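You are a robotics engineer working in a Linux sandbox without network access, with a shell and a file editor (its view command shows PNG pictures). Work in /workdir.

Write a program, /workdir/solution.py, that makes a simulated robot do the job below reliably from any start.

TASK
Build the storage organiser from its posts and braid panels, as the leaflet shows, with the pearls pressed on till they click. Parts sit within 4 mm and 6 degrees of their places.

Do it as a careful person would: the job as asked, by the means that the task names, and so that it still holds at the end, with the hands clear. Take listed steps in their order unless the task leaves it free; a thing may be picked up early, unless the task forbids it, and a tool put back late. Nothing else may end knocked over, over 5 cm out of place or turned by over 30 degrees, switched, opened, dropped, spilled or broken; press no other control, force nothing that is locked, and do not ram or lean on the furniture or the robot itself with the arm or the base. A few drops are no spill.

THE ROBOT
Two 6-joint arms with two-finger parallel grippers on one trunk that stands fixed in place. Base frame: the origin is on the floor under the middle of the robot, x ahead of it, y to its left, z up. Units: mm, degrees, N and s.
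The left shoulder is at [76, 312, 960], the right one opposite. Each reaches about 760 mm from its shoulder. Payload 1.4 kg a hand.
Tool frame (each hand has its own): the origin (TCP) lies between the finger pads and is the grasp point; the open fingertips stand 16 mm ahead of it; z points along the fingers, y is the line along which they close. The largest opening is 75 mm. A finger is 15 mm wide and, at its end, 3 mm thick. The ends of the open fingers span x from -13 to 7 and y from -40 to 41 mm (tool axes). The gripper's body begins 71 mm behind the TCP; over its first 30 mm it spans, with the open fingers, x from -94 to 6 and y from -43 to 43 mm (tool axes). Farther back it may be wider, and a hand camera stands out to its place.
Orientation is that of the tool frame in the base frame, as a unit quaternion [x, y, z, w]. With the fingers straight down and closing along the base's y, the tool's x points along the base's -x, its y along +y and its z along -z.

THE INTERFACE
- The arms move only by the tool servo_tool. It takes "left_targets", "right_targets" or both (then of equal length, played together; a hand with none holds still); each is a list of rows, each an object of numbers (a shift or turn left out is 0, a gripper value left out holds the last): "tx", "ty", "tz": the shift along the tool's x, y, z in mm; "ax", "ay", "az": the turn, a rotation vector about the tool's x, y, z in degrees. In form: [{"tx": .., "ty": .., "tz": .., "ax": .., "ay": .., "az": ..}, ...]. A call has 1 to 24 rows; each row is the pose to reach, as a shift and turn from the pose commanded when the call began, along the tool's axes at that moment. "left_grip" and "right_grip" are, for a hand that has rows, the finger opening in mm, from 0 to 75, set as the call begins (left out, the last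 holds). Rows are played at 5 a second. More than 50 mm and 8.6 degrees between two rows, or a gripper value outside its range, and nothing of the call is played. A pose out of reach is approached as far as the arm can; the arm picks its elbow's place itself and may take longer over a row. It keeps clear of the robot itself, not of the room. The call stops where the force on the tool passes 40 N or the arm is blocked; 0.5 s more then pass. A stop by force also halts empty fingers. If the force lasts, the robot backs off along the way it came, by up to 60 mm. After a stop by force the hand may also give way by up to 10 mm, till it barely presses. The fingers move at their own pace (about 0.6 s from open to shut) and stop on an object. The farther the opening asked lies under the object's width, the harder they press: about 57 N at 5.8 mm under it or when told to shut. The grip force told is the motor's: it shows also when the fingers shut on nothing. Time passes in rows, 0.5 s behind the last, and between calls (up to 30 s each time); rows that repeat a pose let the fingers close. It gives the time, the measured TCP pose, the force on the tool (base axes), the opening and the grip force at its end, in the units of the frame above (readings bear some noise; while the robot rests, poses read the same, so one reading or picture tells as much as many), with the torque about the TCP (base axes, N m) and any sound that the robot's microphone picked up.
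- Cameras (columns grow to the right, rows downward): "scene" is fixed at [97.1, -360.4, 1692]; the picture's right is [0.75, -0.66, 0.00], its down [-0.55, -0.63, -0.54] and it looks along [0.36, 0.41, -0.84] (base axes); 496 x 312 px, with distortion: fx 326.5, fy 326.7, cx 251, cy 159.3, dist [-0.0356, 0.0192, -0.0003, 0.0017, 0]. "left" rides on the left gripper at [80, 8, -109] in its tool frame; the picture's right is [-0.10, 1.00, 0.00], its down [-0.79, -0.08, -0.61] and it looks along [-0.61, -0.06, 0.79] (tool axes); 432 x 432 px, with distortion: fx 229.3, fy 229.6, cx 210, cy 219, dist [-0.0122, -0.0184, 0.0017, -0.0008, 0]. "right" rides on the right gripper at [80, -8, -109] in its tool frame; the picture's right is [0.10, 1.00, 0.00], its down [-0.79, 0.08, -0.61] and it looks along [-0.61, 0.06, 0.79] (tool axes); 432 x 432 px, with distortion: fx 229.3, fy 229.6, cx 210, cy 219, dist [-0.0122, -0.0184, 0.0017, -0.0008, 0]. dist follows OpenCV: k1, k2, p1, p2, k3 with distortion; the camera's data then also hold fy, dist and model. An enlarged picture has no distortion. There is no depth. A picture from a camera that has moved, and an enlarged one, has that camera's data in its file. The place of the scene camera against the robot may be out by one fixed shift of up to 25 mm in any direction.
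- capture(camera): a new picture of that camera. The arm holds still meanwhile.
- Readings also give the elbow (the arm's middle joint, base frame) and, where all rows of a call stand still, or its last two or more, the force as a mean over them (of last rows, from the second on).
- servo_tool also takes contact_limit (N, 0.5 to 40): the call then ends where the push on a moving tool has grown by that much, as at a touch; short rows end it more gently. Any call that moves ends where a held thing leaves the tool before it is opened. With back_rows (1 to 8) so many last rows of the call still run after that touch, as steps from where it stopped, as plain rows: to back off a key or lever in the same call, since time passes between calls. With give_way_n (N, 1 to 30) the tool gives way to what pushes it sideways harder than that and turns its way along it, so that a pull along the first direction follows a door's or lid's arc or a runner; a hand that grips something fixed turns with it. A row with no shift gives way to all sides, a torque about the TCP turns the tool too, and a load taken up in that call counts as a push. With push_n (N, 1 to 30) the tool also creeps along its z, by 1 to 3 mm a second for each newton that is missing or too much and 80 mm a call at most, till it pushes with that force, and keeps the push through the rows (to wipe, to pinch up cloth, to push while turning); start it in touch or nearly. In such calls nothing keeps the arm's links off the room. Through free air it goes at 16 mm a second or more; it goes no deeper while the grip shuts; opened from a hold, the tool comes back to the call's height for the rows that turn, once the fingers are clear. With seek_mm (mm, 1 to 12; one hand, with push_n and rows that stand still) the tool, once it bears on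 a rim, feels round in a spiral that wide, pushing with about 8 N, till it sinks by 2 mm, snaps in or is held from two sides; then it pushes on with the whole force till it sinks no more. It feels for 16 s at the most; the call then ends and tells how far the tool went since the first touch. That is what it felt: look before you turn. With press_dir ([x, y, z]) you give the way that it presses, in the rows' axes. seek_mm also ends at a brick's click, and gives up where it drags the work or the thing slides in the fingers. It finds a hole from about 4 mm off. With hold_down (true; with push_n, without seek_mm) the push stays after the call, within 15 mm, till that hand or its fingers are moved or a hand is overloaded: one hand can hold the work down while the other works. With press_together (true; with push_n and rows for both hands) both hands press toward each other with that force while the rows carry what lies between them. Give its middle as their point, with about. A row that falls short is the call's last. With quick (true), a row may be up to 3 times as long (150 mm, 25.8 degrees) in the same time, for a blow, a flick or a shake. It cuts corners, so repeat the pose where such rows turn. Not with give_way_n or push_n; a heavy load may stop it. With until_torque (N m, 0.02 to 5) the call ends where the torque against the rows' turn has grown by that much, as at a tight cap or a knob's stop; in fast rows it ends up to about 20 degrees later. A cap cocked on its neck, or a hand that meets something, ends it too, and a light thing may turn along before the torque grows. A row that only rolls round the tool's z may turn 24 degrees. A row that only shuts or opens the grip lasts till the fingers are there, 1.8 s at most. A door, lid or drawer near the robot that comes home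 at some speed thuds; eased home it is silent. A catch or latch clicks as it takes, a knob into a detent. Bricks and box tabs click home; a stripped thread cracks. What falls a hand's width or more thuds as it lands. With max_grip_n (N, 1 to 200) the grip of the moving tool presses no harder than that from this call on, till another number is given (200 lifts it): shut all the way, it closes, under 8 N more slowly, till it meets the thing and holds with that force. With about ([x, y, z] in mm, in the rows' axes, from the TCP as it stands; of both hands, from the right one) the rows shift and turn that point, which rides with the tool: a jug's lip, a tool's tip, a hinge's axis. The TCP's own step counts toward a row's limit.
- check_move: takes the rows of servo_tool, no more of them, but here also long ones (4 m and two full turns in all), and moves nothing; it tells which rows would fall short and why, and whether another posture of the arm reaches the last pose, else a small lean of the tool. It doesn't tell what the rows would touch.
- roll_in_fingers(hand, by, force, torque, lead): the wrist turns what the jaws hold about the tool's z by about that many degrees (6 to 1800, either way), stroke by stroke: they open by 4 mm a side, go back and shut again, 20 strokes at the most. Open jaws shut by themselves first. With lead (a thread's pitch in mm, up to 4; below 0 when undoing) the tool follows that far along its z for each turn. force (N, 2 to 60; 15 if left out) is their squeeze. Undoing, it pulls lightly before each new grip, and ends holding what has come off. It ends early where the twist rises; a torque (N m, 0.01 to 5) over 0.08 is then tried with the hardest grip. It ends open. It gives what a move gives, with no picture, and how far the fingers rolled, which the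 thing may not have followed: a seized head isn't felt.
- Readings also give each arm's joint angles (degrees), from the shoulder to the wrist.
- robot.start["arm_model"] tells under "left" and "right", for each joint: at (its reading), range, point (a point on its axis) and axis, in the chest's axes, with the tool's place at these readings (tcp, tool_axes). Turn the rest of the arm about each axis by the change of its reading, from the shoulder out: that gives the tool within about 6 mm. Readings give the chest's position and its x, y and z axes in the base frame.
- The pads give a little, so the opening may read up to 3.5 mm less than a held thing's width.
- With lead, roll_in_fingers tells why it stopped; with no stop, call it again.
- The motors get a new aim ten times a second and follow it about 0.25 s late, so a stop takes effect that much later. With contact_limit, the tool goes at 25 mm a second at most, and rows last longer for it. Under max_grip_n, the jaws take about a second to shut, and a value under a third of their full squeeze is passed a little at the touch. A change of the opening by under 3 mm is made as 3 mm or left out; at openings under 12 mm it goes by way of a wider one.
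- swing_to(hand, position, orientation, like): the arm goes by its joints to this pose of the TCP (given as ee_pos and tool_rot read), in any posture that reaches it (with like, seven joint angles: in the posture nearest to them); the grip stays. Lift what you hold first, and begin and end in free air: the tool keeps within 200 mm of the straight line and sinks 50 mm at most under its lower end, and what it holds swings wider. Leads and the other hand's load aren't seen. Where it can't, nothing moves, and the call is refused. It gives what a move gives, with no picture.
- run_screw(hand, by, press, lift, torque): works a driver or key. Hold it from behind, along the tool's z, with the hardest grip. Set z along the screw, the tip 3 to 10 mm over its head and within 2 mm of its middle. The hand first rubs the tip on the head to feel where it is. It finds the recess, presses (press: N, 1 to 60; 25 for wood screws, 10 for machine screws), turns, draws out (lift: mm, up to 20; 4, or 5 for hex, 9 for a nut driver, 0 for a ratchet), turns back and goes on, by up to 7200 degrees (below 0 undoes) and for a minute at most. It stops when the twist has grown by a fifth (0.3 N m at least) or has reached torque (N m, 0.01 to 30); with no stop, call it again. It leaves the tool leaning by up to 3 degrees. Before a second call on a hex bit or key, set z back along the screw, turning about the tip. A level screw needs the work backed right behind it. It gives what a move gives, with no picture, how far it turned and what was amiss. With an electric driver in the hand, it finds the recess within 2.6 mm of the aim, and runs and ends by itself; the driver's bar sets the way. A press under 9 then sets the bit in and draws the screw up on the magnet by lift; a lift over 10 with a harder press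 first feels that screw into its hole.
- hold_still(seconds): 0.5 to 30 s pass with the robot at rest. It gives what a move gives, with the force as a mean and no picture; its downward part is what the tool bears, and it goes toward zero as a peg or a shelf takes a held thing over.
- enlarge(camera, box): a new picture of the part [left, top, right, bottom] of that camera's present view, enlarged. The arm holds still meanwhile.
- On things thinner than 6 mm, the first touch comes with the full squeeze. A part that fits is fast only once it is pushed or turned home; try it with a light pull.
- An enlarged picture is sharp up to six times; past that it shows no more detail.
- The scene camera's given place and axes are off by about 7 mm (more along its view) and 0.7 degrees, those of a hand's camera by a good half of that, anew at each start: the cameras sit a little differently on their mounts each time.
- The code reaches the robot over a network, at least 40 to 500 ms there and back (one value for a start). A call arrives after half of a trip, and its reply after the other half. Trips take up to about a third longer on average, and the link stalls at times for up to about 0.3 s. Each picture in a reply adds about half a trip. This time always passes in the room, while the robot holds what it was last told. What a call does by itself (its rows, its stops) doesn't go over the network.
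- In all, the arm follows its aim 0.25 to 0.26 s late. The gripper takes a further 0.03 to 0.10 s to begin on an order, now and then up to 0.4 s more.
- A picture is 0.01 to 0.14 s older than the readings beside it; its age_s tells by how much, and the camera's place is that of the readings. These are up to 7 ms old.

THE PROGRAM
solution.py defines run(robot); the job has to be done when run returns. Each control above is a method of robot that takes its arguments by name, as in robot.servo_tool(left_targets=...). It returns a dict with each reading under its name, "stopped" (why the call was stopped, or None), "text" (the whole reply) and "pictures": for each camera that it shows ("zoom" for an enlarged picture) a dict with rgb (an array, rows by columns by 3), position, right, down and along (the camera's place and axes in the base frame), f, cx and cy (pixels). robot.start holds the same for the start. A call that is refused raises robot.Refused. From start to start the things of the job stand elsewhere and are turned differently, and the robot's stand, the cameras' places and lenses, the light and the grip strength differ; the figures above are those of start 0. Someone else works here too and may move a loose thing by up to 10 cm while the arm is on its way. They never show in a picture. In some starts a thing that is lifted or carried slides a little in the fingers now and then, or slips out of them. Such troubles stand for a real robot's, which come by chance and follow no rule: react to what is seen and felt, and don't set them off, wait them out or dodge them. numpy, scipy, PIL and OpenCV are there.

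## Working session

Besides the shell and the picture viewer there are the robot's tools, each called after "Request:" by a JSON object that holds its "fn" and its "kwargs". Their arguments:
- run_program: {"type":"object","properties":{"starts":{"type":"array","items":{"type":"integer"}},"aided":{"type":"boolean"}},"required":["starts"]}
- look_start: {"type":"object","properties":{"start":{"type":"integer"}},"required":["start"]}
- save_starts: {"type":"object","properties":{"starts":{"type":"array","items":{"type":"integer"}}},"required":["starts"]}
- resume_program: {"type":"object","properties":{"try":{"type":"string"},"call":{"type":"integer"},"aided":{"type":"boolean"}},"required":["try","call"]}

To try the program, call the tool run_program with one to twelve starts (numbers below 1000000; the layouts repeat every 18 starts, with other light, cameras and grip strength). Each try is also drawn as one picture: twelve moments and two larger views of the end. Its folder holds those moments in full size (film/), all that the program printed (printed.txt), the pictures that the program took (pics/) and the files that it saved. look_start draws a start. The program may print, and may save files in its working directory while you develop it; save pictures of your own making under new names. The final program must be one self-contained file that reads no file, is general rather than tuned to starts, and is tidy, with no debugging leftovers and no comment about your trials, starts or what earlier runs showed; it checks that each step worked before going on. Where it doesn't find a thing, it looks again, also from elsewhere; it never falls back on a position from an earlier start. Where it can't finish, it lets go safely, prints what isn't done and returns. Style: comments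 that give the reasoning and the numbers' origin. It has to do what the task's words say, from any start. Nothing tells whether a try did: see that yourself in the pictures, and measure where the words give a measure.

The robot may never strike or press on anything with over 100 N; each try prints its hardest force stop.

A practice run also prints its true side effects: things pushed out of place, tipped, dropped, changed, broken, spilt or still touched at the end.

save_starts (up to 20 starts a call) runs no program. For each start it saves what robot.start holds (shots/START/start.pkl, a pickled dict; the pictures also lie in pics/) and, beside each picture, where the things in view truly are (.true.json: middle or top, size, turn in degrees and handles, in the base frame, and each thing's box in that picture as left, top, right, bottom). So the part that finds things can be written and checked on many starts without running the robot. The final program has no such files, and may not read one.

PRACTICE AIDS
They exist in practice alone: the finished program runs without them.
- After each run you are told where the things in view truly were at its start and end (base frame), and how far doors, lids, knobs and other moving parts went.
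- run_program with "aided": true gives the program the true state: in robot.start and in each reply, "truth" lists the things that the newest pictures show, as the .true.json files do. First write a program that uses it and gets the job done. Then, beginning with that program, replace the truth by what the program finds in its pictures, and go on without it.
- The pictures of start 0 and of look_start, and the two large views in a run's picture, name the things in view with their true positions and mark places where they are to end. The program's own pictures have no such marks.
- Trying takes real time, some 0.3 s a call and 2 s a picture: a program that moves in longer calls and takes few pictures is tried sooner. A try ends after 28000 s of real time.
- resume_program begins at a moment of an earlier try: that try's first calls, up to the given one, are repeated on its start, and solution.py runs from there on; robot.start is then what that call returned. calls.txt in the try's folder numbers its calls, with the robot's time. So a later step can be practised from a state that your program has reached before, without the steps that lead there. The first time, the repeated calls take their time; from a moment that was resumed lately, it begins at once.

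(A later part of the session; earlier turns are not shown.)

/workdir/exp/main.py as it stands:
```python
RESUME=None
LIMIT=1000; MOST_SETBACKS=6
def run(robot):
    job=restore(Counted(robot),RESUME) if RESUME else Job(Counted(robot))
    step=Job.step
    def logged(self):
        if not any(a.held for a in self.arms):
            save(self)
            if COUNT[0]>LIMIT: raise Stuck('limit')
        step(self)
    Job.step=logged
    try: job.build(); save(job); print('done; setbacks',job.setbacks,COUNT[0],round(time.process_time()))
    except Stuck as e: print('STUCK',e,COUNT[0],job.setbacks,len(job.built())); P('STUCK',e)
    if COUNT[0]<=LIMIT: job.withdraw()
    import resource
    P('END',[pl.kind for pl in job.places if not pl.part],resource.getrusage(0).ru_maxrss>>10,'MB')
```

```bash
cd /workdir && sed -n 292,552p src/h_job.py
```

```text
        self.move_base(before)
        return False

    def inspect(self, arm, point, size, reach, watched=False, needed=8):
        """Measures the held part against the base and its posts, all in the same pictures.

        The base is then put where this posture sees it. If watched, the other hand looks too.
        A small reach (mm) means that this has just been done, and only refines it.
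        """
        pictures = [a.look(point, size) for a in (arm, self.other(arm))[:1 + watched]]
        hands, part, before = [picture.hand for picture in pictures], arm.held, self.base.pose
        landmarks, others, slack = self.landmarks(), self.built() + hands, min(1, reach / 6)
        if part:
            part.pose = hands[0].pose @ arm.grasp
            others.append(part)
        shift = best_shift(pictures[:1], landmarks, across_sight(pictures[0], point, reach, 1), 1, others)[0]
        self.move_base(shifted(before, shift))
        fit = self.base_fit(pictures, others, on_board(before) if slack == 1 else before,
                            slack * np.array([4, 4, 1.2, 0.25, 0.25, 1]) * max(1, reach / 9))
        if watched:
            fit.tie(hands[1], [3, 3, 2, 0.3, 0.3, 0.3], shown=False)
            shift = best_shift(pictures[1:], landmarks, across_sight(pictures[1], point, 10, 1), 1, others)[0]
            hands[1].pose = shifted(hands[1].pose, -shift)
        if part:
            # The pads leave a part free to slide and turn in their own plane only.
            fit.solve((2, 1.2))
            turns = np.arange(-4, 5) * 0.4 * reach if reach >= 15 or watched else [0]
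            search(pictures, part, [hands[0].pose @ pose(rot=turn((0, a, 0))) @ arm.grasp for a in sorted(turns, key=abs)],
                   grid(reach, 1, *hands[0].pose[:3, [0, 2]].T), 1, others)
            fit.tie(part, slack * np.array([2.5, 0.8, 2.5, 0.8, 2, 0.8]) * max(1, reach / 8) ** 2, arm.grasp,
                    to=hands[0], axes=inv(arm.grasp))
        fit.solve((2, 1.3, 0.8, 0.6))
        share, count = fit.borne_out(landmarks)
        self.trace("inspect", pictures, fit.shown, "%.2f %d" % (share, count), "%.2f %d" % fit.support.get(part, (0, 0)), six_of(inv(before) @ self.base.pose), six_of(inv(arm.grasp) @ inv(hands[0].pose) @ part.pose) if part else "")
        if count < needed or needed and share < 0.5 or part and fit.support[part][0] < 0.5:
            self.move_base(before)
            if reach < 15:
                return self.inspect(arm, point, 300, 16, watched, needed)
            raise Trouble("the base or the held part is not as expected")
        if part:
            arm.grasp = inv(hands[0].pose) @ part.pose
        for place in self.places[len(self.steps[0]):]:
            if place.part:
                place.part.pose = self.base.pose @ place.frame

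    def watch(self, arm, target, depth):
        """One camera tells little along its line of sight, so the other hand's looks across that line.

        It leaves the working hand room to come down by depth.
        """
        other, tools = self.other(arm), [shifted(arm.pose, -share * depth * EZ) for share in (0, 0.5, 1)]
        sight = target - apply(arm.pose, self.calibration.mount[arm.side][:3, 3])
        obstacles = Obstacles(self.bodies() + [Body(shape, tools[0]) for shape in HAND_BOXES[1:]])
        self.go(other, viewpoint(other, target, unit(np.cross(EZ, sight)), obstacles, list(map(arm.joints_at, tools))),
                75, make_way=False)

    def drag(self, arm, hole, goal):
        """Slides the base to goal by the gripped post, which stands in a hole."""
        start, grip = self.base.pose, inv(self.base.pose) @ arm.pose
        shift = goal[:3, 3] - start[:3, 3]
        # The base slides at about 5 N, which the soft joints must be led by.
        lead = arm.bias(hole, 3 * unit(shift) - 1.5 * EZ)
        path = arm.straight(arm.pose, goal @ grip, 5)
        for first in range(0, len(path), 4):
            leg = path[first:first + 4]
            arm.play([joints + lead for joints in leg] + [leg[-1] + lead])
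            lead = np.clip(lead + 0.5 * (leg[-1] - arm.joints), -12, 12)
        arm.play([arm.joints + share * (arm.command - arm.joints) for share in (0.6, 0.3, 0, 0)])
        moved = arm.pose @ inv(grip)
        self.move_base(on_board(moved))

    # ---- posts

    def post_goals(self, places):
        def goals(grasp):
            # Pressing down shoves the foot away from under the wrist, so that side's corner goes first.
            wrist = apply(inv(grasp.held), WRIST)[:2]
            for place, yaw, signs in itertools.product(places, range(0, 360, 90), CORNERS):
                if (wrist * signs).max() < 25:
                    hole = self.base.pose @ place.frame @ flat(0, 0, 0, yaw)
                    poses = [leaned(hole, signs, POST_AIM, 0, POST_LEAN), hole, shifted(hole, 35 * EZ)]
                    yield (place, yaw, signs), [p @ inv(grasp.held) for p in poses], 2 * places.index(place)
        return goals

    def insert_post(self, arm, place, yaw, signs):
        """Neither tenon nor hole is chamfered, and the play is 1 mm, so the post goes in corner first."""
        corner = np.r_[TENON * np.array(signs), -TENON_LENGTH]

        def hole():
            return self.base.pose @ place.frame @ flat(0, 0, 0, yaw)

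        def tool(inside, depth, lean):
            return leaned(hole(), signs, inside, depth, lean) @ inv(arm.grasp)

        def tip():
            return apply(arm.grasp, [corner])

        def where():
            return (TENON - apply(inv(hole()) @ arm.pose, tip()[0]) * (*signs, 1)) - TENON * EZ

        def depth():
            return where()[2]

        def lower(to):
            arm.play([arm.command + arm.dip(hole()[:3, 3], to - depth())] * 3)

        def wrist_push(sideways, down):
            return arm.bias(hole()[:3, 3], hole()[:3, :3] @ (*(sideways * np.array(signs)), -down)) * WRIST_ONLY

        self.go(arm, tool(POST_AIM, -16, POST_LEAN))
        steep, watched = np.hypot(*apply(inv(arm.grasp), WRIST)[:2]) > 100, False
        for attempt in range(4):
            if (steep or attempt) and not watched:
                self.watch(arm, apply(hole(), 10 * EZ), 30)
                watched = True
            for gap, size, reach in ((7, 220, 7), (4, 70, 2))[attempt == 2:]:
                arm.poise(tool(POST_AIM, 0, POST_LEAN), tip(), gap, 2.5)
                self.inspect(arm, apply(hole(), 8 * EZ), size, reach, watched)
            if np.abs(arm.misses(tool(POST_AIM, 0, POST_LEAN), tip())[0, :2]).max() > 1:
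                arm.poise(tool(POST_AIM, 0, POST_LEAN), tip(), 3, 1)
            log = [where()]
            # The corner dips in without bearing on the rim, where friction would hold it.
            lower(1.9)
            log += [where(), arm.force[2]]
            if depth() < 1.2:
                lower(1.9)
                log += [where()]
            # The soft wrist draws it into the hole's corner, and keeps it there while the post is set upright.
            push = wrist_push(1.5, 1.7)
            arm.play([np.where(WRIST_ONLY, arm.joints + share * push, arm.command) for share in (0.5, 1, 1)])
            log += ["side", where()]
            lower(4.5)
            log += ["down", where(), arm.force[2]]
            if depth() > 1.5:
                push = wrist_push(1, 1.7)
                arm.play([arm.joints_at(tool(0, 4.5 + 2.5 * t, POST_LEAN * (1 - t))) + push
                          for t in (0.15, 0.3, 0.45, 0.6, 0.8, 1, 1)])
                log += ["up", where()]
            if depth() > 3.5:
                push = wrist_push(0, 4)
                arm.play([arm.joints_at(tool(0, d, 0)) + push for d in (9, 12, 15, 15.5, 15.5)])
                log += ["home", where(), arm.force[2]]
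            self.trace("post", None, [], apply(inv(arm.grasp), WRIST)[:2] * signs, *log)
            if depth() > 9.5:
                return self.fitted(arm, place, yaw, watched)
            arm.line(shifted(arm.pose, (12 + depth()) * EZ), 6)
        raise Trouble("the post does not go into its hole")

    def fitted(self, arm, place, yaw, watched=False):
        """Lets go of a part that is home, and draws the hand away. A post is looked at first."""
        part, frame = arm.held, place.frame @ flat(0, 0, 0, yaw)
        arm.relax()
        if place in self.steps[0]:
            self.inspect(arm, apply(self.base.pose @ frame, 30 * EZ), 200, 3, watched, needed=0)
            error = six_of(inv(self.base.pose @ frame) @ part.pose)
            self.trace("seated", None, [], error)
            if np.abs(error[:3]).max() > 3.5 or np.abs(error[3:]).max() > 8:
                raise Trouble("the %s does not sit in its place" % part.kind)
        self.release(arm)
        part.pose, place.part = self.base.pose @ frame, part
        arm.line(backed(arm.pose, APPROACH), 12)

    # ---- panels

    def post_near(self, point):
        return min((place.part for place in self.steps[0] if place.part),
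                   key=lambda post: np.linalg.norm(post.pose[:3, 3] - point))

    def mouth(self, place):
        """Where a panel's foot meets the grooves of its two posts, which have some play."""
        frame, ends = self.base.pose @ place.frame, []
        for sign in (-1, 1):
            post = self.post_near(apply(frame, (0, sign * PITCH / 2, 0))).pose
            inward = min(np.r_[post[:3, :2].T, -post[:3, :2].T], key=lambda axis: sign * axis @ frame[:3, 1])
            ends.append(apply(post, POST_HEIGHT * EZ) + (CORE + 1) * inward)
        along = ends[1] - ends[0]
        return flat(*np.mean(ends, 0), np.degrees(np.arctan2(-along[0], along[1])))

    def panel_goals(self, places):
        def goals(grasp):
            for place, yaw in itertools.product(places, (0, 180)):
                tool = self.base.pose @ place.frame @ flat(0, 0, 0, yaw) @ inv(grasp.held)
                yield (place, yaw), [shifted(tool, height * EZ) for height in (0, 40, POST_HEIGHT + 22)], 0
        return goals

    def insert_panel(self, arm, place, yaw):
        """The grooves catch a panel from about 1.5 mm off, so it is set over them to 0.6 mm."""
        ends = np.array([(0, -PANEL_HALF, 0), (0, PANEL_HALF, 0)])

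        def tool(height):
            return shifted(self.mouth(place), height * EZ) @ flat(0, 0, 0, yaw) @ inv(arm.grasp)

        def heights():
            return apply(inv(self.mouth(place)) @ arm.pose @ arm.grasp, ends)[:, 2]

        def look(reach):
            return self.inspect(arm, apply(self.mouth(place), 8 * EZ), 150, reach, watched=True)

        self.go(arm, tool(22))
        self.watch(arm, self.mouth(place)[:3, 3], 90)
        look(9)
        for attempt in range(6):
            arm.poise(tool(0), apply(arm.grasp, ends), 6, 1)
            look(3)
            if np.abs(arm.misses(tool(0), apply(arm.grasp, ends))[:, :2]).max() > 0.6:
                arm.poise(tool(0), apply(arm.grasp, ends), 6, 0.6)
            miss = arm.misses(tool(0), apply(arm.grasp, ends))
            arm.play([arm.command + arm.dip(self.mouth(place)[:3, 3], heights().min() + 3.5)] * 3)
            h1 = heights()
            if heights().max() < -0.5:
                arm.line(tool(-8), 2, rest=1)
                h2 = heights()
                look(3)
                self.trace("panel", None, [], miss[:, :2].ravel(), h1, h2, heights())
                if heights().max() < -4:
                    break
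            self.trace("panel failed", None, [], miss[:, :2].ravel(), h1)
            arm.line(shifted(arm.pose, (14 - heights().min()) * EZ), 5)
        else:
            raise Trouble("the %s does not go into its grooves" % place.kind)
        arm.line(tool(-POST_HEIGHT - 1.5), 7, rest=2)
        self.trace("panel home", None, [], heights(), arm.force)
        if heights().max() > 3 - POST_HEIGHT:
            raise Trouble("the %s sticks in its grooves" % place.kind)
        self.fitted(arm, place, yaw)

    # ---- pearls

    def pearl_goals(self, places):
        def goals(grasp):
            # A steep hand would have to press with its soft wrist.
            if -grasp.held[2, 2] > np.cos(np.radians(38)):
                for place, yaw in itertools.product(places, range(0, 360, 30)):
                    tool = self.base.pose @ place.frame @ flat(0, 0, 0, yaw) @ inv(grasp.held)
                    lever = tool[:2, :3] @ WRIST
                    yield (place, yaw), [tool, shifted(tool, 30 * EZ)], np.hypot(*lever) / 10 + 3 * places.index(place)
        return goals

    def press_pearl(self, arm, place, yaw):
        """The socket finds the stud from about 2.5 mm off, and clicks on under 10 to 20 N."""
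        post = self.post_near(apply(self.base.pose, place.frame[:3, 3]))

        def seat(height):
            return apply(post.pose, (POST_HEIGHT + height) * EZ)

        def tool(height):
            return flat(*seat(height), yaw_of(self.base.pose) + yaw) @ inv(arm.grasp)

        def height():
            return apply(inv(post.pose) @ arm.pose, arm.grasp[:3, 3])[2] - POST_HEIGHT

        self.go(arm, tool(25))
        self.inspect(arm, seat(10), 200, 8)
        arm.heard = ""
        for attempt in range(6):
            arm.poise(tool(STUD_HEIGHT), [arm.grasp[:3, 3]], 5, 1.5)
            self.inspect(arm, seat(10), 90, 2.5)
            if np.abs(arm.misses(tool(STUD_HEIGHT), [arm.grasp[:3, 3]])[0, :2]).max() > 0.9:
                arm.poise(tool(STUD_HEIGHT), [arm.grasp[:3, 3]], 5, 0.9)
            self.trace("pearl over", None, [], arm.misses(tool(STUD_HEIGHT), [arm.grasp[:3, 3]])[0], height())
            arm.play([arm.command + arm.dip(seat(0), height() - 4.5)] * 3)
```

```bash
cd /workdir && cat src/e_arm.py src/f_plan.py exp/common.py
```

```text
# ---------------------------------------------------------------- moving
# The joints stick and slip, in jumps of up to half a degree, so small corrections do not work.
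# A pose is reached well only by a run-up that turns every joint the same way each time.

RUN_UP = np.array([0.7, -1.5, -1.2, 2.5, 2.5, 2.5])      # degrees; raises the hand by about 20 mm
RUN_UP_LAG = np.array([-0.07, 0.25, 0.13, -0.68, -0.36, -0.5])    # command minus reading after it
FRICTION = np.array([0.08, 0.3, 0.2, 0.55, 0.42, 0.5])   # degrees that a turning joint trails by
STIFFNESS = np.array([430.0, 430, 300, 10, 10, 10])      # N m per radian, from pressing on the table
WRIST_ONLY = np.array([0, 0, 0, 1, 1, 1])


class Trouble(Exception):
    """A step did not work; the job looks round again and goes on from what it finds."""


class Arm:
    """One arm with its hand and camera. Poses that come in and go out are true poses."""

    def __init__(self, robot, calibration, side):
        self.robot, self.calibration, self.side = robot, calibration, side
        self.name = "left" if side > 0 else "right"
        self.lens = [robot.start["pictures"][self.name][key] for key in ("f", "cx", "cy")]
        self.shoulder = JOINT_POINTS[0] + 300 * side * EY
        self.lag, self.heard = RUN_UP_LAG.copy(), ""
        self.held = self.grasp = None        # the part in the fingers, and its pose in the tool's frame
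        self.failed_at = []                  # poses of the tool at which steps have failed
        self.note(robot.start)
        self.command, self.in_step = self.joints, False
        self.home = pose((300, 400 * side, 1000), tool_axes(0, 0))     # before its shoulder, out of the way

    def note(self, reply):
        self.reply = reply
        rot = Rotation.from_quat(reply[self.name + "_tool_rot"]).as_matrix()
        self.joints = joints_for(self.side, pose(reply[self.name + "_ee_pos"], rot))
        self.width = reply[self.name + "_width"]
        self.force = np.array(reply[self.name + "_ft_force"])
        self.heard += str(reply.get("heard") or "")

    @property
    def pose(self):
        return self.pose_at(self.joints)

    def pose_at(self, joints):
        return self.calibration.errors[self.side].true(joints)

    def joints_at(self, tool):
        return self.calibration.errors[self.side].joints(tool)

    def room(self, tool):
        return joint_room(self.joints_at(tool))

    def row(self, start, end):
        return six_of(inv(chain(self.side, start)[0]) @ chain(self.side, end)[0])

    def cut(self, start, end):
        """A move of the joints in steps as short as the servo asks for."""
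        for count in itertools.count(1):
            leg = np.linspace(start, end, count + 1)
            if all(np.linalg.norm(row[:3]) < 44 and np.linalg.norm(row[3:]) < 7.5 for row in map(self.row, leg, leg[1:])):
                return list(leg[1:])

    def play(self, commands, grip=None, **options):
        """Plays joint commands as rows of the servo."""
        path = [joints for start, end in zip([self.command, *commands], commands) for joints in self.cut(start, end)]
        if grip is not None:
            options[self.name + "_grip"] = float(grip)
        while path:
            # Far from a call's start, a small turn would show as a large step between two rows.
            rows = list(itertools.takewhile(lambda row: np.linalg.norm(row[3:]) < 80,
                                            (self.row(self.command, joints) for joints in path[:24])))
            targets = [dict(zip(("tx", "ty", "tz", "ax", "ay", "az"), row.tolist())) for row in rows]
            self.note(self.robot.servo_tool(**{self.name + "_targets": targets}, **options))
            self.command, path = path[len(rows) - 1], path[len(rows):]
            if self.reply["stopped"] or "out of reach" in self.reply["text"]:
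                self.command, self.in_step = self.joints, False
                raise Trouble("the %s arm did not get there: %s" % (self.name, self.reply["stopped"] or "out of reach"))

    def swing(self, joints):
        """A move in free air. Unlike rows it is absolute, so the command is known again after it."""
        read = chain(self.side, joints)[0]
        self.note(self.robot.swing_to(hand=self.name, position=read[:3, 3].tolist(),
                                      orientation=Rotation.from_matrix(read[:3, :3]).as_quat().tolist()))
        self.command, self.in_step = joints, not self.reply["stopped"]

    def follow(self, path, rest=0, **options):
        """Goes through joint readings; each command leads by the joint's friction."""
        if min(map(joint_room, path)) < min(-4, joint_room(self.joints) - 1):
            raise Trouble("the way is out of the %s arm's reach" % self.name)
        steps = np.diff([self.joints, *path], axis=0)
        commands = [joints + FRICTION * np.clip(step / 0.1, -1, 1) for joints, step in zip(path, steps)]
        self.play(commands + commands[-1:] * rest, **options)

    def straight(self, start, end, step):
        change = turn_of(end[:3, :3] @ start[:3, :3].T)
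        count = int(max(np.linalg.norm(end[:3, 3] - start[:3, 3]) / step, np.linalg.norm(change) / 5)) + 1
        return [self.joints_at(pose(start[:3, 3] + t * (end[:3, 3] - start[:3, 3]), turn(t * change) @ start[:3, :3]))
                for t in np.linspace(0, 1, count + 1)[1:]]

    def line(self, tool, step=15.0, **options):
        self.follow(self.straight(self.pose, tool, step), **options)

    def fingers(self, opening, **options):
        self.play([self.command] * 5, grip=opening, **options)

    def relax(self):
        """Takes the strain off the wrist, so that the hand stays put when it lets go."""
        self.play([np.where(WRIST_ONLY, self.joints, self.command)] * 2)

    def slopes(self, point):
        """How a point of the room that rides with the tool moves, in mm per degree of each joint."""
        tool, axes, points = chain(self.side, self.joints)
        back = self.pose @ inv(tool)
        return np.radians(np.cross(axes @ back[:3, :3].T, point - apply(back, points))).T

    def bias(self, point, force):
        """What to add to the joints' commands for the tool to push with force (N) at a point."""
        return np.degrees(np.degrees(self.slopes(point)).T @ force / 1000 / STIFFNESS)

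    def dip(self, point, depth):
        """The turn of the shoulder that lowers a point. While it alone turns, nothing else slips."""
        return np.eye(6)[1] * depth / -self.slopes(point)[2, 1]

    def misses(self, contact, points):
        """How far points of the tool would land from their places at contact after a dip."""
        now, goal = apply(self.pose, points), apply(contact, points)
        landing = self.joints + self.dip(now[0], now[0, 2] - goal[0, 2])
        return apply(self.pose_at(landing), points) - goal

    def poise(self, contact, points, gap, within):
        """Stops gap over contact, such that a dip takes the points there within so many mm."""
        for tried in range(7):
            goal = self.joints_at(contact) - self.dip(apply(contact, points[0]), gap)
            self.play([goal + self.lag + RUN_UP * share for share in (1, 1, 1, 0.67, 0.33, 0, 0)])
            self.lag = 0.5 * self.lag + 0.5 * np.clip(self.command - self.joints, -3 * FRICTION, 3 * FRICTION)
            miss = np.abs(self.misses(contact, points)[:, :2]).max()
            if miss < within * (1 + 0.15 * tried):
                break
        return miss

    def look(self, point=None, size=None, frame=None):
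        """A picture; with point and size (mm), or a frame (pixels), an enlarged one of that spot."""
        if point is not None:
            focal, *centre = self.lens
            x, y, z = apply(inv(self.pose @ self.calibration.mount[self.side]), point)
            half = int(np.clip(focal * size / 2 / z * (1 + (x * x + y * y) / z ** 2 / 2), 36, 215))
            u, v = np.clip(centre + focal * np.array([x, y]) / z, half, 431 - half)
            frame = [int(u) - half, int(v) - half, int(u) + half, int(v) + half]
        if frame:
            raw = self.robot.enlarge(camera=self.name, box=frame)["pictures"]["zoom"]
        else:
            raw = self.robot.capture(camera=self.name)["pictures"][self.name]
        picture = Picture(raw)
        picture.side, picture.hand = self.side, Body(hand_shape(self.width), np.eye(4))
        return self.calibration.place(picture)


# ---------------------------------------------------------------- planning

APPROACH = 42.0      # the hand stops this far before a grasp and looks
SLACK = 6.0          # a plan that is not cheaper by this much is not worth looking for


class Obstacles:
    """The bounding boxes of some bodies, over the table."""

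    def __init__(self, bodies):
        self.frames = np.array([inv(b.pose @ pose(b.shape.centre)) for b in bodies])
        self.halves = np.array([b.shape.half for b in bodies])

    def distances(self, points):
        local = points @ self.frames[:, :3, :3].transpose(0, 2, 1) + self.frames[:, None, :3, 3]
        out = np.abs(local) - self.halves[:, None]
        return (np.linalg.norm(np.maximum(out, 0), axis=2) + np.minimum(out.max(2), 0)).min(0)

    def clearance(self, points):
        return min(self.distances(points).min(), points[:, 2].min() - TABLE_Z)

    def hand_gap(self, tools, opening):
        """The least gap round a hand at these poses; its fingertips may come 5 mm nearer the table."""
        points = hand_points(opening)
        return min(self.clearance(apply(tool, points) + 5 * EZ * (points[:, 2:] > 0)) for tool in tools)


def backed(tool, distance):
    return tool @ pose((0, 0, -distance))


def raised(arm, tool, height):
    """The pose that much higher, drawn toward the shoulder where the arm would not reach it."""
    inward, best = unit((arm.shoulder - tool[:3, 3]) * (1, 1, 0)), (-np.inf, None)
    for pull in np.linspace(0, 1.5 * height, 16):
        higher = shifted(tool, height * EZ + pull * inward)
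        best = max(best, (arm.room(higher), higher), key=lambda entry: entry[0])
        if best[0] > 0:
            break
    return best[1]


def route(arm, goal, obstacles, points):
    """Up, across by the joints and down again, as low as leaves room; returns the three legs."""
    start, best = arm.pose, (-np.inf, None)

    def clearance(path):
        return min([obstacles.clearance(apply(arm.pose_at(joints), points)) - 500 * (joint_room(joints) < -4)
                    for joints in path], default=99)

    def round_trunk(joints):
        gap = trunk_gap(joints)
        return joints if gap > 0 else arm.joints_at(shifted(arm.pose_at(joints), -gap * EX))

    ends = [[arm.straight(tool, raised(arm, tool, h), 20) if h else [] for h in (0, 30, 60, 100, 150)]
            for tool in (start, goal)]
    # A leg is blamed only for coming closer to things than its end has to be.
    needed = [min(clearance([arm.joints_at(tool)]) - 2, 15) for tool in (start, goal)]
    spare = [[clearance(leg) - need for leg in legs] for legs, need in zip(ends, needed)]
    for i, j in sorted(itertools.product(range(5), repeat=2), key=sum):
        up, down = [arm.joints] + ends[0][i], [arm.joints_at(goal)] + ends[1][j]
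        shift = np.linalg.norm(arm.pose_at(up[-1])[:3, 3] - arm.pose_at(down[-1])[:3, 3])
        count = int(max(shift / 30, np.abs(down[-1] - up[-1]).max() / 5)) + 3
        across = [up[-1] + (down[-1] - up[-1]) * (1 - np.cos(t)) / 2 for t in np.linspace(0, np.pi, count)]
        margin = min(spare[0][i], spare[1][j])
        if margin > best[0]:
            across[:-1] = map(round_trunk, across[:-1])
            margin = min(margin, clearance(across) - min(25, 4 + shift / 8))
        if margin > best[0]:
            best = (margin, (up[1:], across[1:], down[-2::-1]))
        if margin >= 0:
            break
    return best[1]


def is_upright(part):
    return lean_of(part.pose) < 30


class Grasp:
    """A way to take a part: the tool's pose, and the part's pose in the tool's frame once it is held.

    A part turns to suit the fingers, so where the reach is short they may come in askew.
    """

    def __init__(self, part, point, yaw, width, tilt, skew, side, cost):
        lying = not is_upright(part)
        centre = apply(part.pose, point) + 3 * EZ * lying
        # The fingertips end 16 mm ahead, so a lying part is taken nearer to them.
        self.tool, square_on = (backed(pose(centre, axes), 4 * lying)
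                                for axes in (tool_axes(yaw + skew, tilt, side), tool_axes(yaw, tilt)))
        self.held, self.width, self.cost = inv(square_on) @ part.pose, width, cost
        self.skew = abs(skew) + 2 * abs(side)
        self.opening = self.goal = self.goal_tool = None


def grasps(part):
    """The ways to take a part, the plainest first."""
    frame, upright = part.pose, is_upright(part)
    along = np.degrees(np.arctan2(frame[1, 2], frame[0, 2]))
    tilts, skews, sides = range(-10 if upright else -35, 56 if upright else 46, 5), (0,), (0,)
    if part.shape in (PANEL, DIVIDER):
        holds = [((0, y, part.shape.height - depth), yaw_of(frame) + k, 6, abs(y) / 4 + 14 - depth)
                 for k in (90, -90) for y in (0, -12, 12, -22, 22) for depth in (14, 7)]
        tilts, skews, sides = range(-31, 54, 7), (0, 8, 16, 24), (0, 7, -7)
    elif part.shape is PEARL and upright:
        holds = [((0, 0, 19), yaw, 23, 0) for yaw in range(0, 360, 20)]
    elif part.shape is PEARL:
        holds = [((0, 0, 16), along + k, 23, 0) for k in (0, 180)] + [((0, 0, 15), along + k, 30, 12) for k in (90, -90)]
        skews = (0, 15)
    elif upright:
        holds = [((0, 0, z), yaw_of(frame) + k, 22, (z - 46) / 2) for k in (0, 90, 180, 270) for z in (46, 55)]
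        skews = (0, 12, 24)
    else:
        holds = [((0, 0, z), along + k, 22, 0) for k in (0, 180) for z in (50, 33)]
        skews = (0, 12, 24, 34)
    ways = [(cost + 1.5 * abs(skew) + 3 * abs(side) + abs(tilt - 18) / 3, point, yaw, width, tilt, skew, side)
            for (point, yaw, width, cost), tilt, skew, side
            in itertools.product(holds, tilts, {sign * skew for skew in skews for sign in (1, -1)}, sides)]
    for cost, *way in sorted(ways):
        yield Grasp(part, *way, cost)


def reach_cost(arm, tools):
    """Points for nearing the arm's limits, and for each time that a step has failed at the first pose."""
    room = np.inf
    for tool in tools:
        room = min(room, arm.room(tool))
        if room < 0.5:
            return np.inf
    failures = sum(np.abs(six_of(inv(failed) @ tools[0])).max() < 16 for failed in arm.failed_at)
    return 2 * max(0, 9 - room) + 35 * failures


def gap_cost(gap):
    return np.inf if gap < -3 else 4 * max(0, 8 - gap) + 8 * max(0, 1 - gap)


def choose_goal(arm, grasp, goals, obstacles, limit=np.inf):
    """Gives a grasp its cheapest goal under a limit; returns the cost, which is infinite if there is none.

    goals(grasp) yields, for each way of putting the part down: what the step needs to know, the
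    tool's poses on the way, and a cost. Costs are points for whatever makes a move less sure.
    """
    best = np.inf
    for goal, tools, cost in goals(grasp):
        if cost < limit:
            cost += reach_cost(arm, tools)
        if cost < limit:
            cost += gap_cost(obstacles.hand_gap(tools, grasp.width + 12))
        if cost < limit:
            best = limit = cost
            grasp.goal, grasp.goal_tool = goal, tools[0]
    return best


def plan(arm, part, goals, obstacles):
    """The cheapest grasp that takes part to one of the goals, or None."""
    best, best_cost = None, np.inf
    for grasp in grasps(part):
        if grasp.cost >= best_cost - SLACK:
            break
        approach = [backed(grasp.tool, distance) for distance in (0, 20, APPROACH)]
        grasp.cost += reach_cost(arm, [grasp.tool, approach[2], shifted(grasp.tool, 16 * EZ)])
        if grasp.cost >= best_cost - SLACK:
            continue
        for spare in (22, 14):
            opening = grasp.width + spare + grasp.skew / 2
            extra = gap_cost(obstacles.hand_gap(approach, opening)) + (22 - spare)
            if spare == 22 or extra < least:
                least, grasp.opening = extra, opening
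            if least < 8:
                break
        grasp.cost += least
        if grasp.cost < best_cost:
            grasp.cost += choose_goal(arm, grasp, goals, obstacles, best_cost - grasp.cost)
        if grasp.cost < best_cost:
            best, best_cost = grasp, grasp.cost
    return best


import pickle, os, time
np.set_printoptions(precision=1,suppress=True,linewidth=200)
LOG=open('log.txt','w'); COUNT=[0,0]
def P(*a): print(*[round(float(x),2) if isinstance(x,(float,np.floating)) else x for x in a],file=LOG,flush=True)
def dbg(pic,bodies,name,others=()):
    scale=1.25
    im=cv2.resize((255*(pic.rgb[...,::-1]/255.)**.7).astype(np.uint8),None,fx=scale,fy=scale,interpolation=cv2.INTER_CUBIC)
    cols=[(0,255,0),(0,0,255),(255,0,255),(255,255,0),(255,0,0)]
    for i,b in enumerate(bodies):
        for u,v in pic.project(apply(b.pose,pic.visible_edges(b,list(bodies)+list(others))[:,:3])):
            cv2.circle(im,(int(round((u+.5)*scale-.5)),int(round((v+.5)*scale-.5))),1,cols[i%5],-1)
    cv2.imwrite(name+'.jpg',im[::-1,::-1])
def _trace(self,what,pic,bodies,*a):
    P('  ',COUNT[0],what,*a)
    for i,p in enumerate(pic or []): dbg(p,bodies,'d%04d%s'%(COUNT[0],'abcdefghij'[i]),[q.hand for q in pic])
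Job.trace=_trace
class Counted:
    def __init__(s,r): s.r=r; s.start=r.start; s.Refused=r.Refused
    def __getattr__(s,n):
        f=getattr(s.r,n)
        def g(**k):
            COUNT[0]+=1; r=f(**k)
            odd=[l[:200] for l in r['text'].split('\n') if l and not l.startswith(('t:','left_','right_','chest','stops so far','left joints allow','right joints allow'))]
            if odd and n not in ('capture','enlarge'): P('  !',COUNT[0],n,odd)
            return r
        return g
def save(job):
    G={id(v):k for k,v in globals().items() if isinstance(v,(Shape,type)) and getattr(v,'__module__','')==Job.__module__}
    class Pk(pickle.Pickler):
        def persistent_id(s,o): return 'robot' if o is job.robot else G.get(id(o))
    with open('state%d.pkl'%COUNT[0],'wb') as f: Pk(f).dump(job)
    P('== saved',COUNT[0],round(time.process_time()),round(time.time()-T0))
def restore(robot,path):
    class Up(pickle.Unpickler):
        def persistent_load(s,k): return robot if k=='robot' else globals()[k]
    COUNT[0]=int(path.split('state')[1][:-4])
    job=Up(open('/workdir/runs/'+path,'rb')).load()
    for a in job.arms: a.home=pose((300, 400 * a.side, 1000), tool_axes(0, 0))
    for b in job.bodies(): b.__dict__.setdefault('stand',None); b.__dict__.setdefault('home',b.pose)
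    for a in job.arms: a.__dict__.setdefault('failed_at',[])
    job.aim=None
    for p in job.loose:
        if p.shape in (PANEL,DIVIDER) and not p.stand:
            p.stand=min([b for b in job.fixtures if b.shape is STAND],key=lambda b:np.linalg.norm(b.pose[:3,3]-p.pose[:3,3])); p.stand.pose=flat(*p.pose[:3,3],yaw_of(p.pose))
    return job
T0=time.time()
```

```bash
cd /workdir && python3 build.py exp/common.py exp/main.py && cat src/c_vision.py
```

```text
2306 lines
# ---------------------------------------------------------------- seeing


class Body:
    """A rigid thing whose pose can be fitted. A hand is a body that carries a camera."""

    def __init__(self, shape, frame, kind=""):
        self.shape, self.pose, self.kind = shape, frame, kind
        self.shade = self.moves = 0
        self.stand = None        # for a panel or the divider, the stand that holds it upright
        self.home = frame        # where a part rested before it was taken


class Picture:
    """One picture, taken from hand (a Body) by the camera at mount in the tool's frame."""

    def __init__(self, raw):
        self.rgb = np.asarray(raw["rgb"]).astype(np.float32)
        self.focal = np.array([raw["f"], raw.get("fy", raw["f"])])
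        self.centre = np.array([raw["cx"], raw["cy"]])
        self.dist = raw.get("dist")
        axes = np.array([raw["right"], raw["down"], raw["along"]]).T
        self.read = pose(raw["position"], Rotation.from_matrix(axes).as_matrix())
        self.hand = self.mount = self.side = None
        self.maps = {}

    @property
    def camera(self):
        return self.hand.pose @ self.mount

    def pixels(self, points):
        """Where points, given in the camera's frame, appear."""
        xy = points[..., :2] / np.maximum(points[..., 2:], 5)
        if self.dist is not None:
            k1, k2, p1, p2 = self.dist[:4]
            x, y = xy[..., 0], xy[..., 1]
            r2 = np.minimum(x * x + y * y, 2.2)
            gain = 1 + k1 * r2 + k2 * r2 * r2
            xy = np.stack([x * gain + 2 * p1 * x * y + p2 * (r2 + 2 * x * x),
                           y * gain + p1 * (r2 + 2 * y * y) + 2 * p2 * x * y], -1)
        return xy * self.focal + self.centre

    def project(self, points):
        return self.pixels(apply(inv(self.camera), points))

    def inside(self, uv, border=3):
        limit = np.array(self.rgb.shape[1::-1]) - 1 - border
        return ((uv > border) & (uv < limit)).all(-1)

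    def sample(self, uv, image=None):
        image = self.rgb if image is None else image
        flat_uv = np.clip(uv.reshape(-1, 2), -9, 9999).astype(np.float32)
        count = len(flat_uv)
        grid = np.resize(flat_uv, (count // 1024 + 1, 1024, 2))
        out = cv2.remap(image, grid, None, cv2.INTER_LINEAR, borderMode=cv2.BORDER_REPLICATE)
        return out.reshape((-1,) + image.shape[2:])[:count].reshape(uv.shape[:-1] + image.shape[2:])

    def hidden(self, points, bodies, grow=0.8):
        """Which points are out of sight behind the fingers or these bodies."""
        eye = self.camera[:3, 3]
        out = np.zeros(len(points), bool)
        for body in [self.hand, *bodies]:
            frame = inv(body.pose)
            local_eye, local = apply(frame, eye), apply(frame, points)
            near = body.shape.bounds.hides(local_eye, local, grow) & ~out
            if near.any():
                out[near] = np.any([solid.hides(local_eye, local[near], grow) for solid in body.shape.solids], 0)
        return out

    def visible_edges(self, body, others):
        rows = body.shape.edges(apply(inv(body.pose), self.camera[:3, 3]))
        points = apply(body.pose, rows[:, :3])
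        local = apply(inv(self.camera), points)
        keep = self.inside(self.pixels(local)) & (local[:, 2] > 20)
        if body is not self.hand:
            keep[keep] = ~self.hidden(points[keep], [o for o in others if o is not body])
        return rows[keep]

    def normals(self, frame, rows):
        """Pixels and edge normals of a body's edge samples, the body being at frame."""
        local = inv(self.camera) @ frame
        uv = self.pixels(apply(local, rows[:, :3]))
        along = unit(self.pixels(apply(local, rows[:, :3] + 0.2 * rows[:, 3:6])) - uv)
        return uv, np.c_[along[:, 1], -along[:, 0]]

    def find_edges(self, uv, normal, polarity, reach):
        """The likeliest edge within reach (px) along each normal, and its contrast."""
        offsets = np.arange(-np.ceil(reach) - 2, np.ceil(reach) + 2.01, 0.5)
        grid = uv[:, None] + offsets[None, :, None] * normal[:, None]
        along = np.c_[-normal[:, 1], normal[:, 0]][:, None]
        profile = sum(self.sample(grid + k * along) for k in (-1.5, -0.5, 0.5, 1.5)) / 4
        step = profile[:, 4:] + profile[:, 3:-1] - profile[:, 1:-3] - profile[:, :-4]
        size = np.linalg.norm(step, axis=2)
        size[step.sum(2) * polarity[:, None] < 0] = 0
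        peak = (size[:, 1:-1] >= size[:, :-2]) & (size[:, 1:-1] > size[:, 2:])
        contrast = peak * size[:, 1:-1] / (profile.sum(2)[:, 3:-3] + 120)
        offsets = offsets[3:-3]
        best = np.argmax(np.sqrt(contrast) * np.exp(-0.5 * (offsets / reach) ** 2), 1)
        row = np.arange(len(best))
        a, b, c = (size[row, best + k] for k in range(3))
        found = offsets[best] + 0.25 * np.clip((a - c) / np.minimum(a - 2 * b + c, -1e-6), -1, 1)
        return uv + found[:, None] * normal, contrast[row, best]

    def edge_map(self, blur):
        """The local structure tensor of the log colours, which lighting leaves much alone."""
        blur = round(max(blur, 0.5) * 2) / 2
        if blur not in self.maps:
            log = cv2.GaussianBlur(np.log(self.rgb + 30), (0, 0), max(0.7, 0.5 * blur))
            gx, gy = (cv2.Sobel(log, cv2.CV_32F, *d, scale=max(1, blur ** 0.5) / 8) for d in ((1, 0), (0, 1)))
            tensor = np.dstack([(gx * gx).sum(2), (gx * gy).sum(2), (gy * gy).sum(2)])
            self.maps[blur] = cv2.GaussianBlur(tensor, (0, 0), 0.7 * blur)
        return self.maps[blur]

    def edge_score(self, uv, normal, blur):
        """From 0 to 1: how clearly an edge with this normal passes through each pixel."""
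        xx, xy, yy = np.moveaxis(self.sample(uv, self.edge_map(blur)), -1, 0)
        nx, ny = normal[..., 0], normal[..., 1]
        across = np.maximum(xx * nx * nx + 2 * xy * nx * ny + yy * ny * ny, 0)
        strength = np.maximum(np.sqrt(across) - 1.5 * np.sqrt(np.maximum(xx + yy - across, 0)), 0)
        return strength / (strength + 0.06) * self.inside(uv)

    def tints(self):
        """From 0 to 1, how far each pixel stands out from those round it: as wood or gold, and as a leaf."""
        if "tints" not in self.maps:
            red, green, blue = np.moveaxis(np.log(cv2.GaussianBlur(self.rgb, (0, 0), 1) + 10), -1, 0)

            def peaks(cue, angle):
                size = int(self.focal[0] * np.radians(angle))
                return cv2.morphologyEx(cue, cv2.MORPH_TOPHAT, np.ones((size, size), np.uint8))
            warm = peaks(np.minimum(red - blue, 2 * (green - blue)), 12)
            leaf = np.maximum(peaks(red - green - np.maximum(green - blue, 0), 4), 1.5 * peaks(green - red, 4) - 0.15)
            self.maps["tints"] = np.sqrt(np.clip(np.dstack([warm, leaf]) - 0.15, 0, 0.7) / 0.7)
        return self.maps["tints"]

    def scale(self, point):
        """Pixels per mm at a point."""
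        return self.focal[0] / max(apply(inv(self.camera), point)[2], 30)


class Fit:
    """Fits the poses of bodies and hands to the edges in pictures, held by soft ties."""

    def __init__(self, pictures, others=()):
        self.pictures, self.others = list(pictures), list(others)
        self.free, self.shown, self.ties = [], [], []
        self.counts, self.support, self.information = {}, {}, None

    def tie(self, body, sigma, frame=None, to=None, axes=None, shown=True):
        """body lies at frame (on the body to, else in the room) within sigma.

        sigma holds three shifts and three turns, along the axes of the pose axes, which is
        given in the body's own frame.
        """
        if frame is None:
            frame = body.pose if to is None else inv(to.pose) @ body.pose
        self.ties.append((body, to, frame, np.eye(4) if axes is None else axes, np.array(sigma, float)))
        if body not in self.free:
            self.free.append(body)
            if shown:
                self.shown.append(body)
        return self

    def tie_hands(self, shift=0.7, angle=0.15):
        """The calibrated arm is good to about this much (its gears' play remains)."""
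        for hand in {id(p.hand): p.hand for p in self.pictures}.values():
            self.tie(hand, [shift] * 3 + [angle] * 3, shown=False)
        return self

    def slot(self, body):
        return slice(6 * self.free.index(body), 6 * self.free.index(body) + 6)

    def measure(self, reach):
        found = []
        for picture in self.pictures:
            for body in self.shown:
                rows = picture.visible_edges(body, self.shown + self.others)
                if len(rows):
                    scale = picture.scale(apply(body.pose, rows[:, :3].mean(0)))
                    pixels = float(np.clip(reach * scale, 1.5, 25))
                    uv, normal = picture.normals(body.pose, rows)
                    edge, contrast = picture.find_edges(uv, normal, rows[:, 6], pixels)
                    found.append((picture, body, rows[:, :3], edge, normal, contrast, pixels, scale))
        return found

    def step(self, found):
        size = 6 * len(self.free)
        matrix, gradient = np.zeros((size, size)), np.zeros(size)
        self.counts = {body: np.zeros(2) for body in self.shown}
        for picture, body, points, edge, normal, contrast, pixels, scale in found:
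            to_camera = inv(picture.camera) @ body.pose
            local = apply(to_camera, points)
            miss = ((picture.pixels(local) - edge) * normal).sum(1)
            slope = np.c_[normal, -(normal * local[:, :2]).sum(1) / local[:, 2]] * picture.focal[0] / local[:, 2:]
            rows = np.zeros((len(miss), size))
            in_body = slope @ to_camera[:3, :3]
            rows[:, self.slot(body)] = np.c_[in_body, np.radians(np.cross(points, in_body))]
            if picture.hand in self.free:
                in_hand = slope @ picture.mount[:3, :3].T
                lever = apply(picture.mount, local)
                rows[:, self.slot(picture.hand)] -= np.c_[in_hand, np.radians(np.cross(lever, in_hand))]
            # Samples on one edge share their errors, so each counts as rather noisy.
            noise = np.hypot(0.45, 0.2 * scale)
            weight = np.clip(contrast / 0.08 - 0.25, 0, 1) / (1 + (miss / (0.55 * pixels)) ** 2) ** 2 / noise ** 2
            matrix += rows.T @ (weight[:, None] * rows)
            gradient += rows.T @ (weight * miss)
            self.counts[body] += ((contrast > 0.03) & (np.abs(miss) < max(0.7, 0.4 * scale))).sum(), len(miss)
        self.support = {body: self.borne_out([body]) for body in self.shown}
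        self.information = matrix.copy()
        for body, to, frame, axes, sigma in self.ties:
            relative = body.pose if to is None else inv(to.pose) @ body.pose
            miss = six_of(inv(frame @ axes) @ relative @ axes) / sigma
            rows = np.zeros((6, size))
            rows[:, self.slot(body)] = adjoint(inv(axes)) / sigma[:, None]
            if to in self.free:
                rows[:, self.slot(to)] = -adjoint(inv(relative @ axes)) / sigma[:, None]
            matrix += rows.T @ rows
            gradient += rows.T @ miss
        change = -np.linalg.solve(matrix, gradient)
        for body in self.free:
            body.pose = body.pose @ pose6(change[self.slot(body)])

    def borne_out(self, bodies):
        """The share and the number of these bodies' edge samples that the pictures confirm."""
        good, total = sum(self.counts[body] for body in bodies)
        return good / max(total, 1), int(good)

    def solve(self, reaches=(2.5, 1.5, 0.9, 0.6)):
        """reaches: how far (mm) to look for each edge, pass by pass."""
        for reach in reaches:
            found = self.measure(reach)
            for _ in range(3):
                self.step(found)
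        return self


def adjoint(frame):
    """Carries a small motion (mm, degrees) from a frame's axes to those of its parent."""
    rot = frame[:3, :3]
    out = np.zeros((6, 6))
    out[:3, :3] = out[3:, 3:] = rot
    out[:3, 3:] = np.radians(np.cross(frame[:3, 3], rot.T).T)
    return out


def best_shift(pictures, bodies, shifts, step, others=()):
    """The shift at which some bodies, moved together, match the pictures best, and its score."""
    total, count = np.zeros(len(shifts)), 10
    for picture, body in itertools.product(pictures, bodies):
        rows = picture.visible_edges(body, others)
        rows = rows[::max(1, len(rows) // 130)]
        if len(rows) >= 8:
            _, normal = picture.normals(body.pose, rows)
            points = apply(body.pose, rows[:, :3])
            blur = 0.4 * step * picture.scale(points.mean(0))
            total += picture.edge_score(picture.project(points + shifts[:, None]), normal[None], blur).sum(1)
            count += len(rows)
    # Among equals, the smallest shift wins.
    index = np.argmax(total - 0.01 * np.linalg.norm(shifts, axis=1))
    return shifts[index], total[index] / count


def search(pictures, body, frames, shifts, step, others=()):
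    """Moves body to the best of the frames, each tried at all shifts; returns the score."""
    best = (-1.0, body.pose)
    for body.pose in frames:
        shift, score = best_shift(pictures, [body], shifts, step, others)
        if score > best[0]:
            best = (score, shifted(body.pose, shift))
    body.pose = best[1]
    return best[0]


def grid(reach, step, first=EX, second=EY, second_reach=None):
    """Shifts that cover a rectangle."""
    a, b = (np.linspace(-r, r, 2 * int(round(r / step)) + 1)
            for r in (reach, reach if second_reach is None else second_reach))
    return (a[:, None, None] * first + b[None, :, None] * second).reshape(-1, 3)


def across_sight(picture, point, reach, step):
    """Shifts that cover a cube round a point, coarsely along the line of sight."""
    sight = unit(point - picture.camera[:3, 3])
    first = unit(np.cross(sight, picture.camera[:3, 1]))
    plane = grid(reach, step, first, np.cross(sight, first))
    return np.vstack([plane + depth * sight for depth in np.linspace(-reach, reach, 2 * int(reach / 5) + 1) * (reach >= 5)])
```

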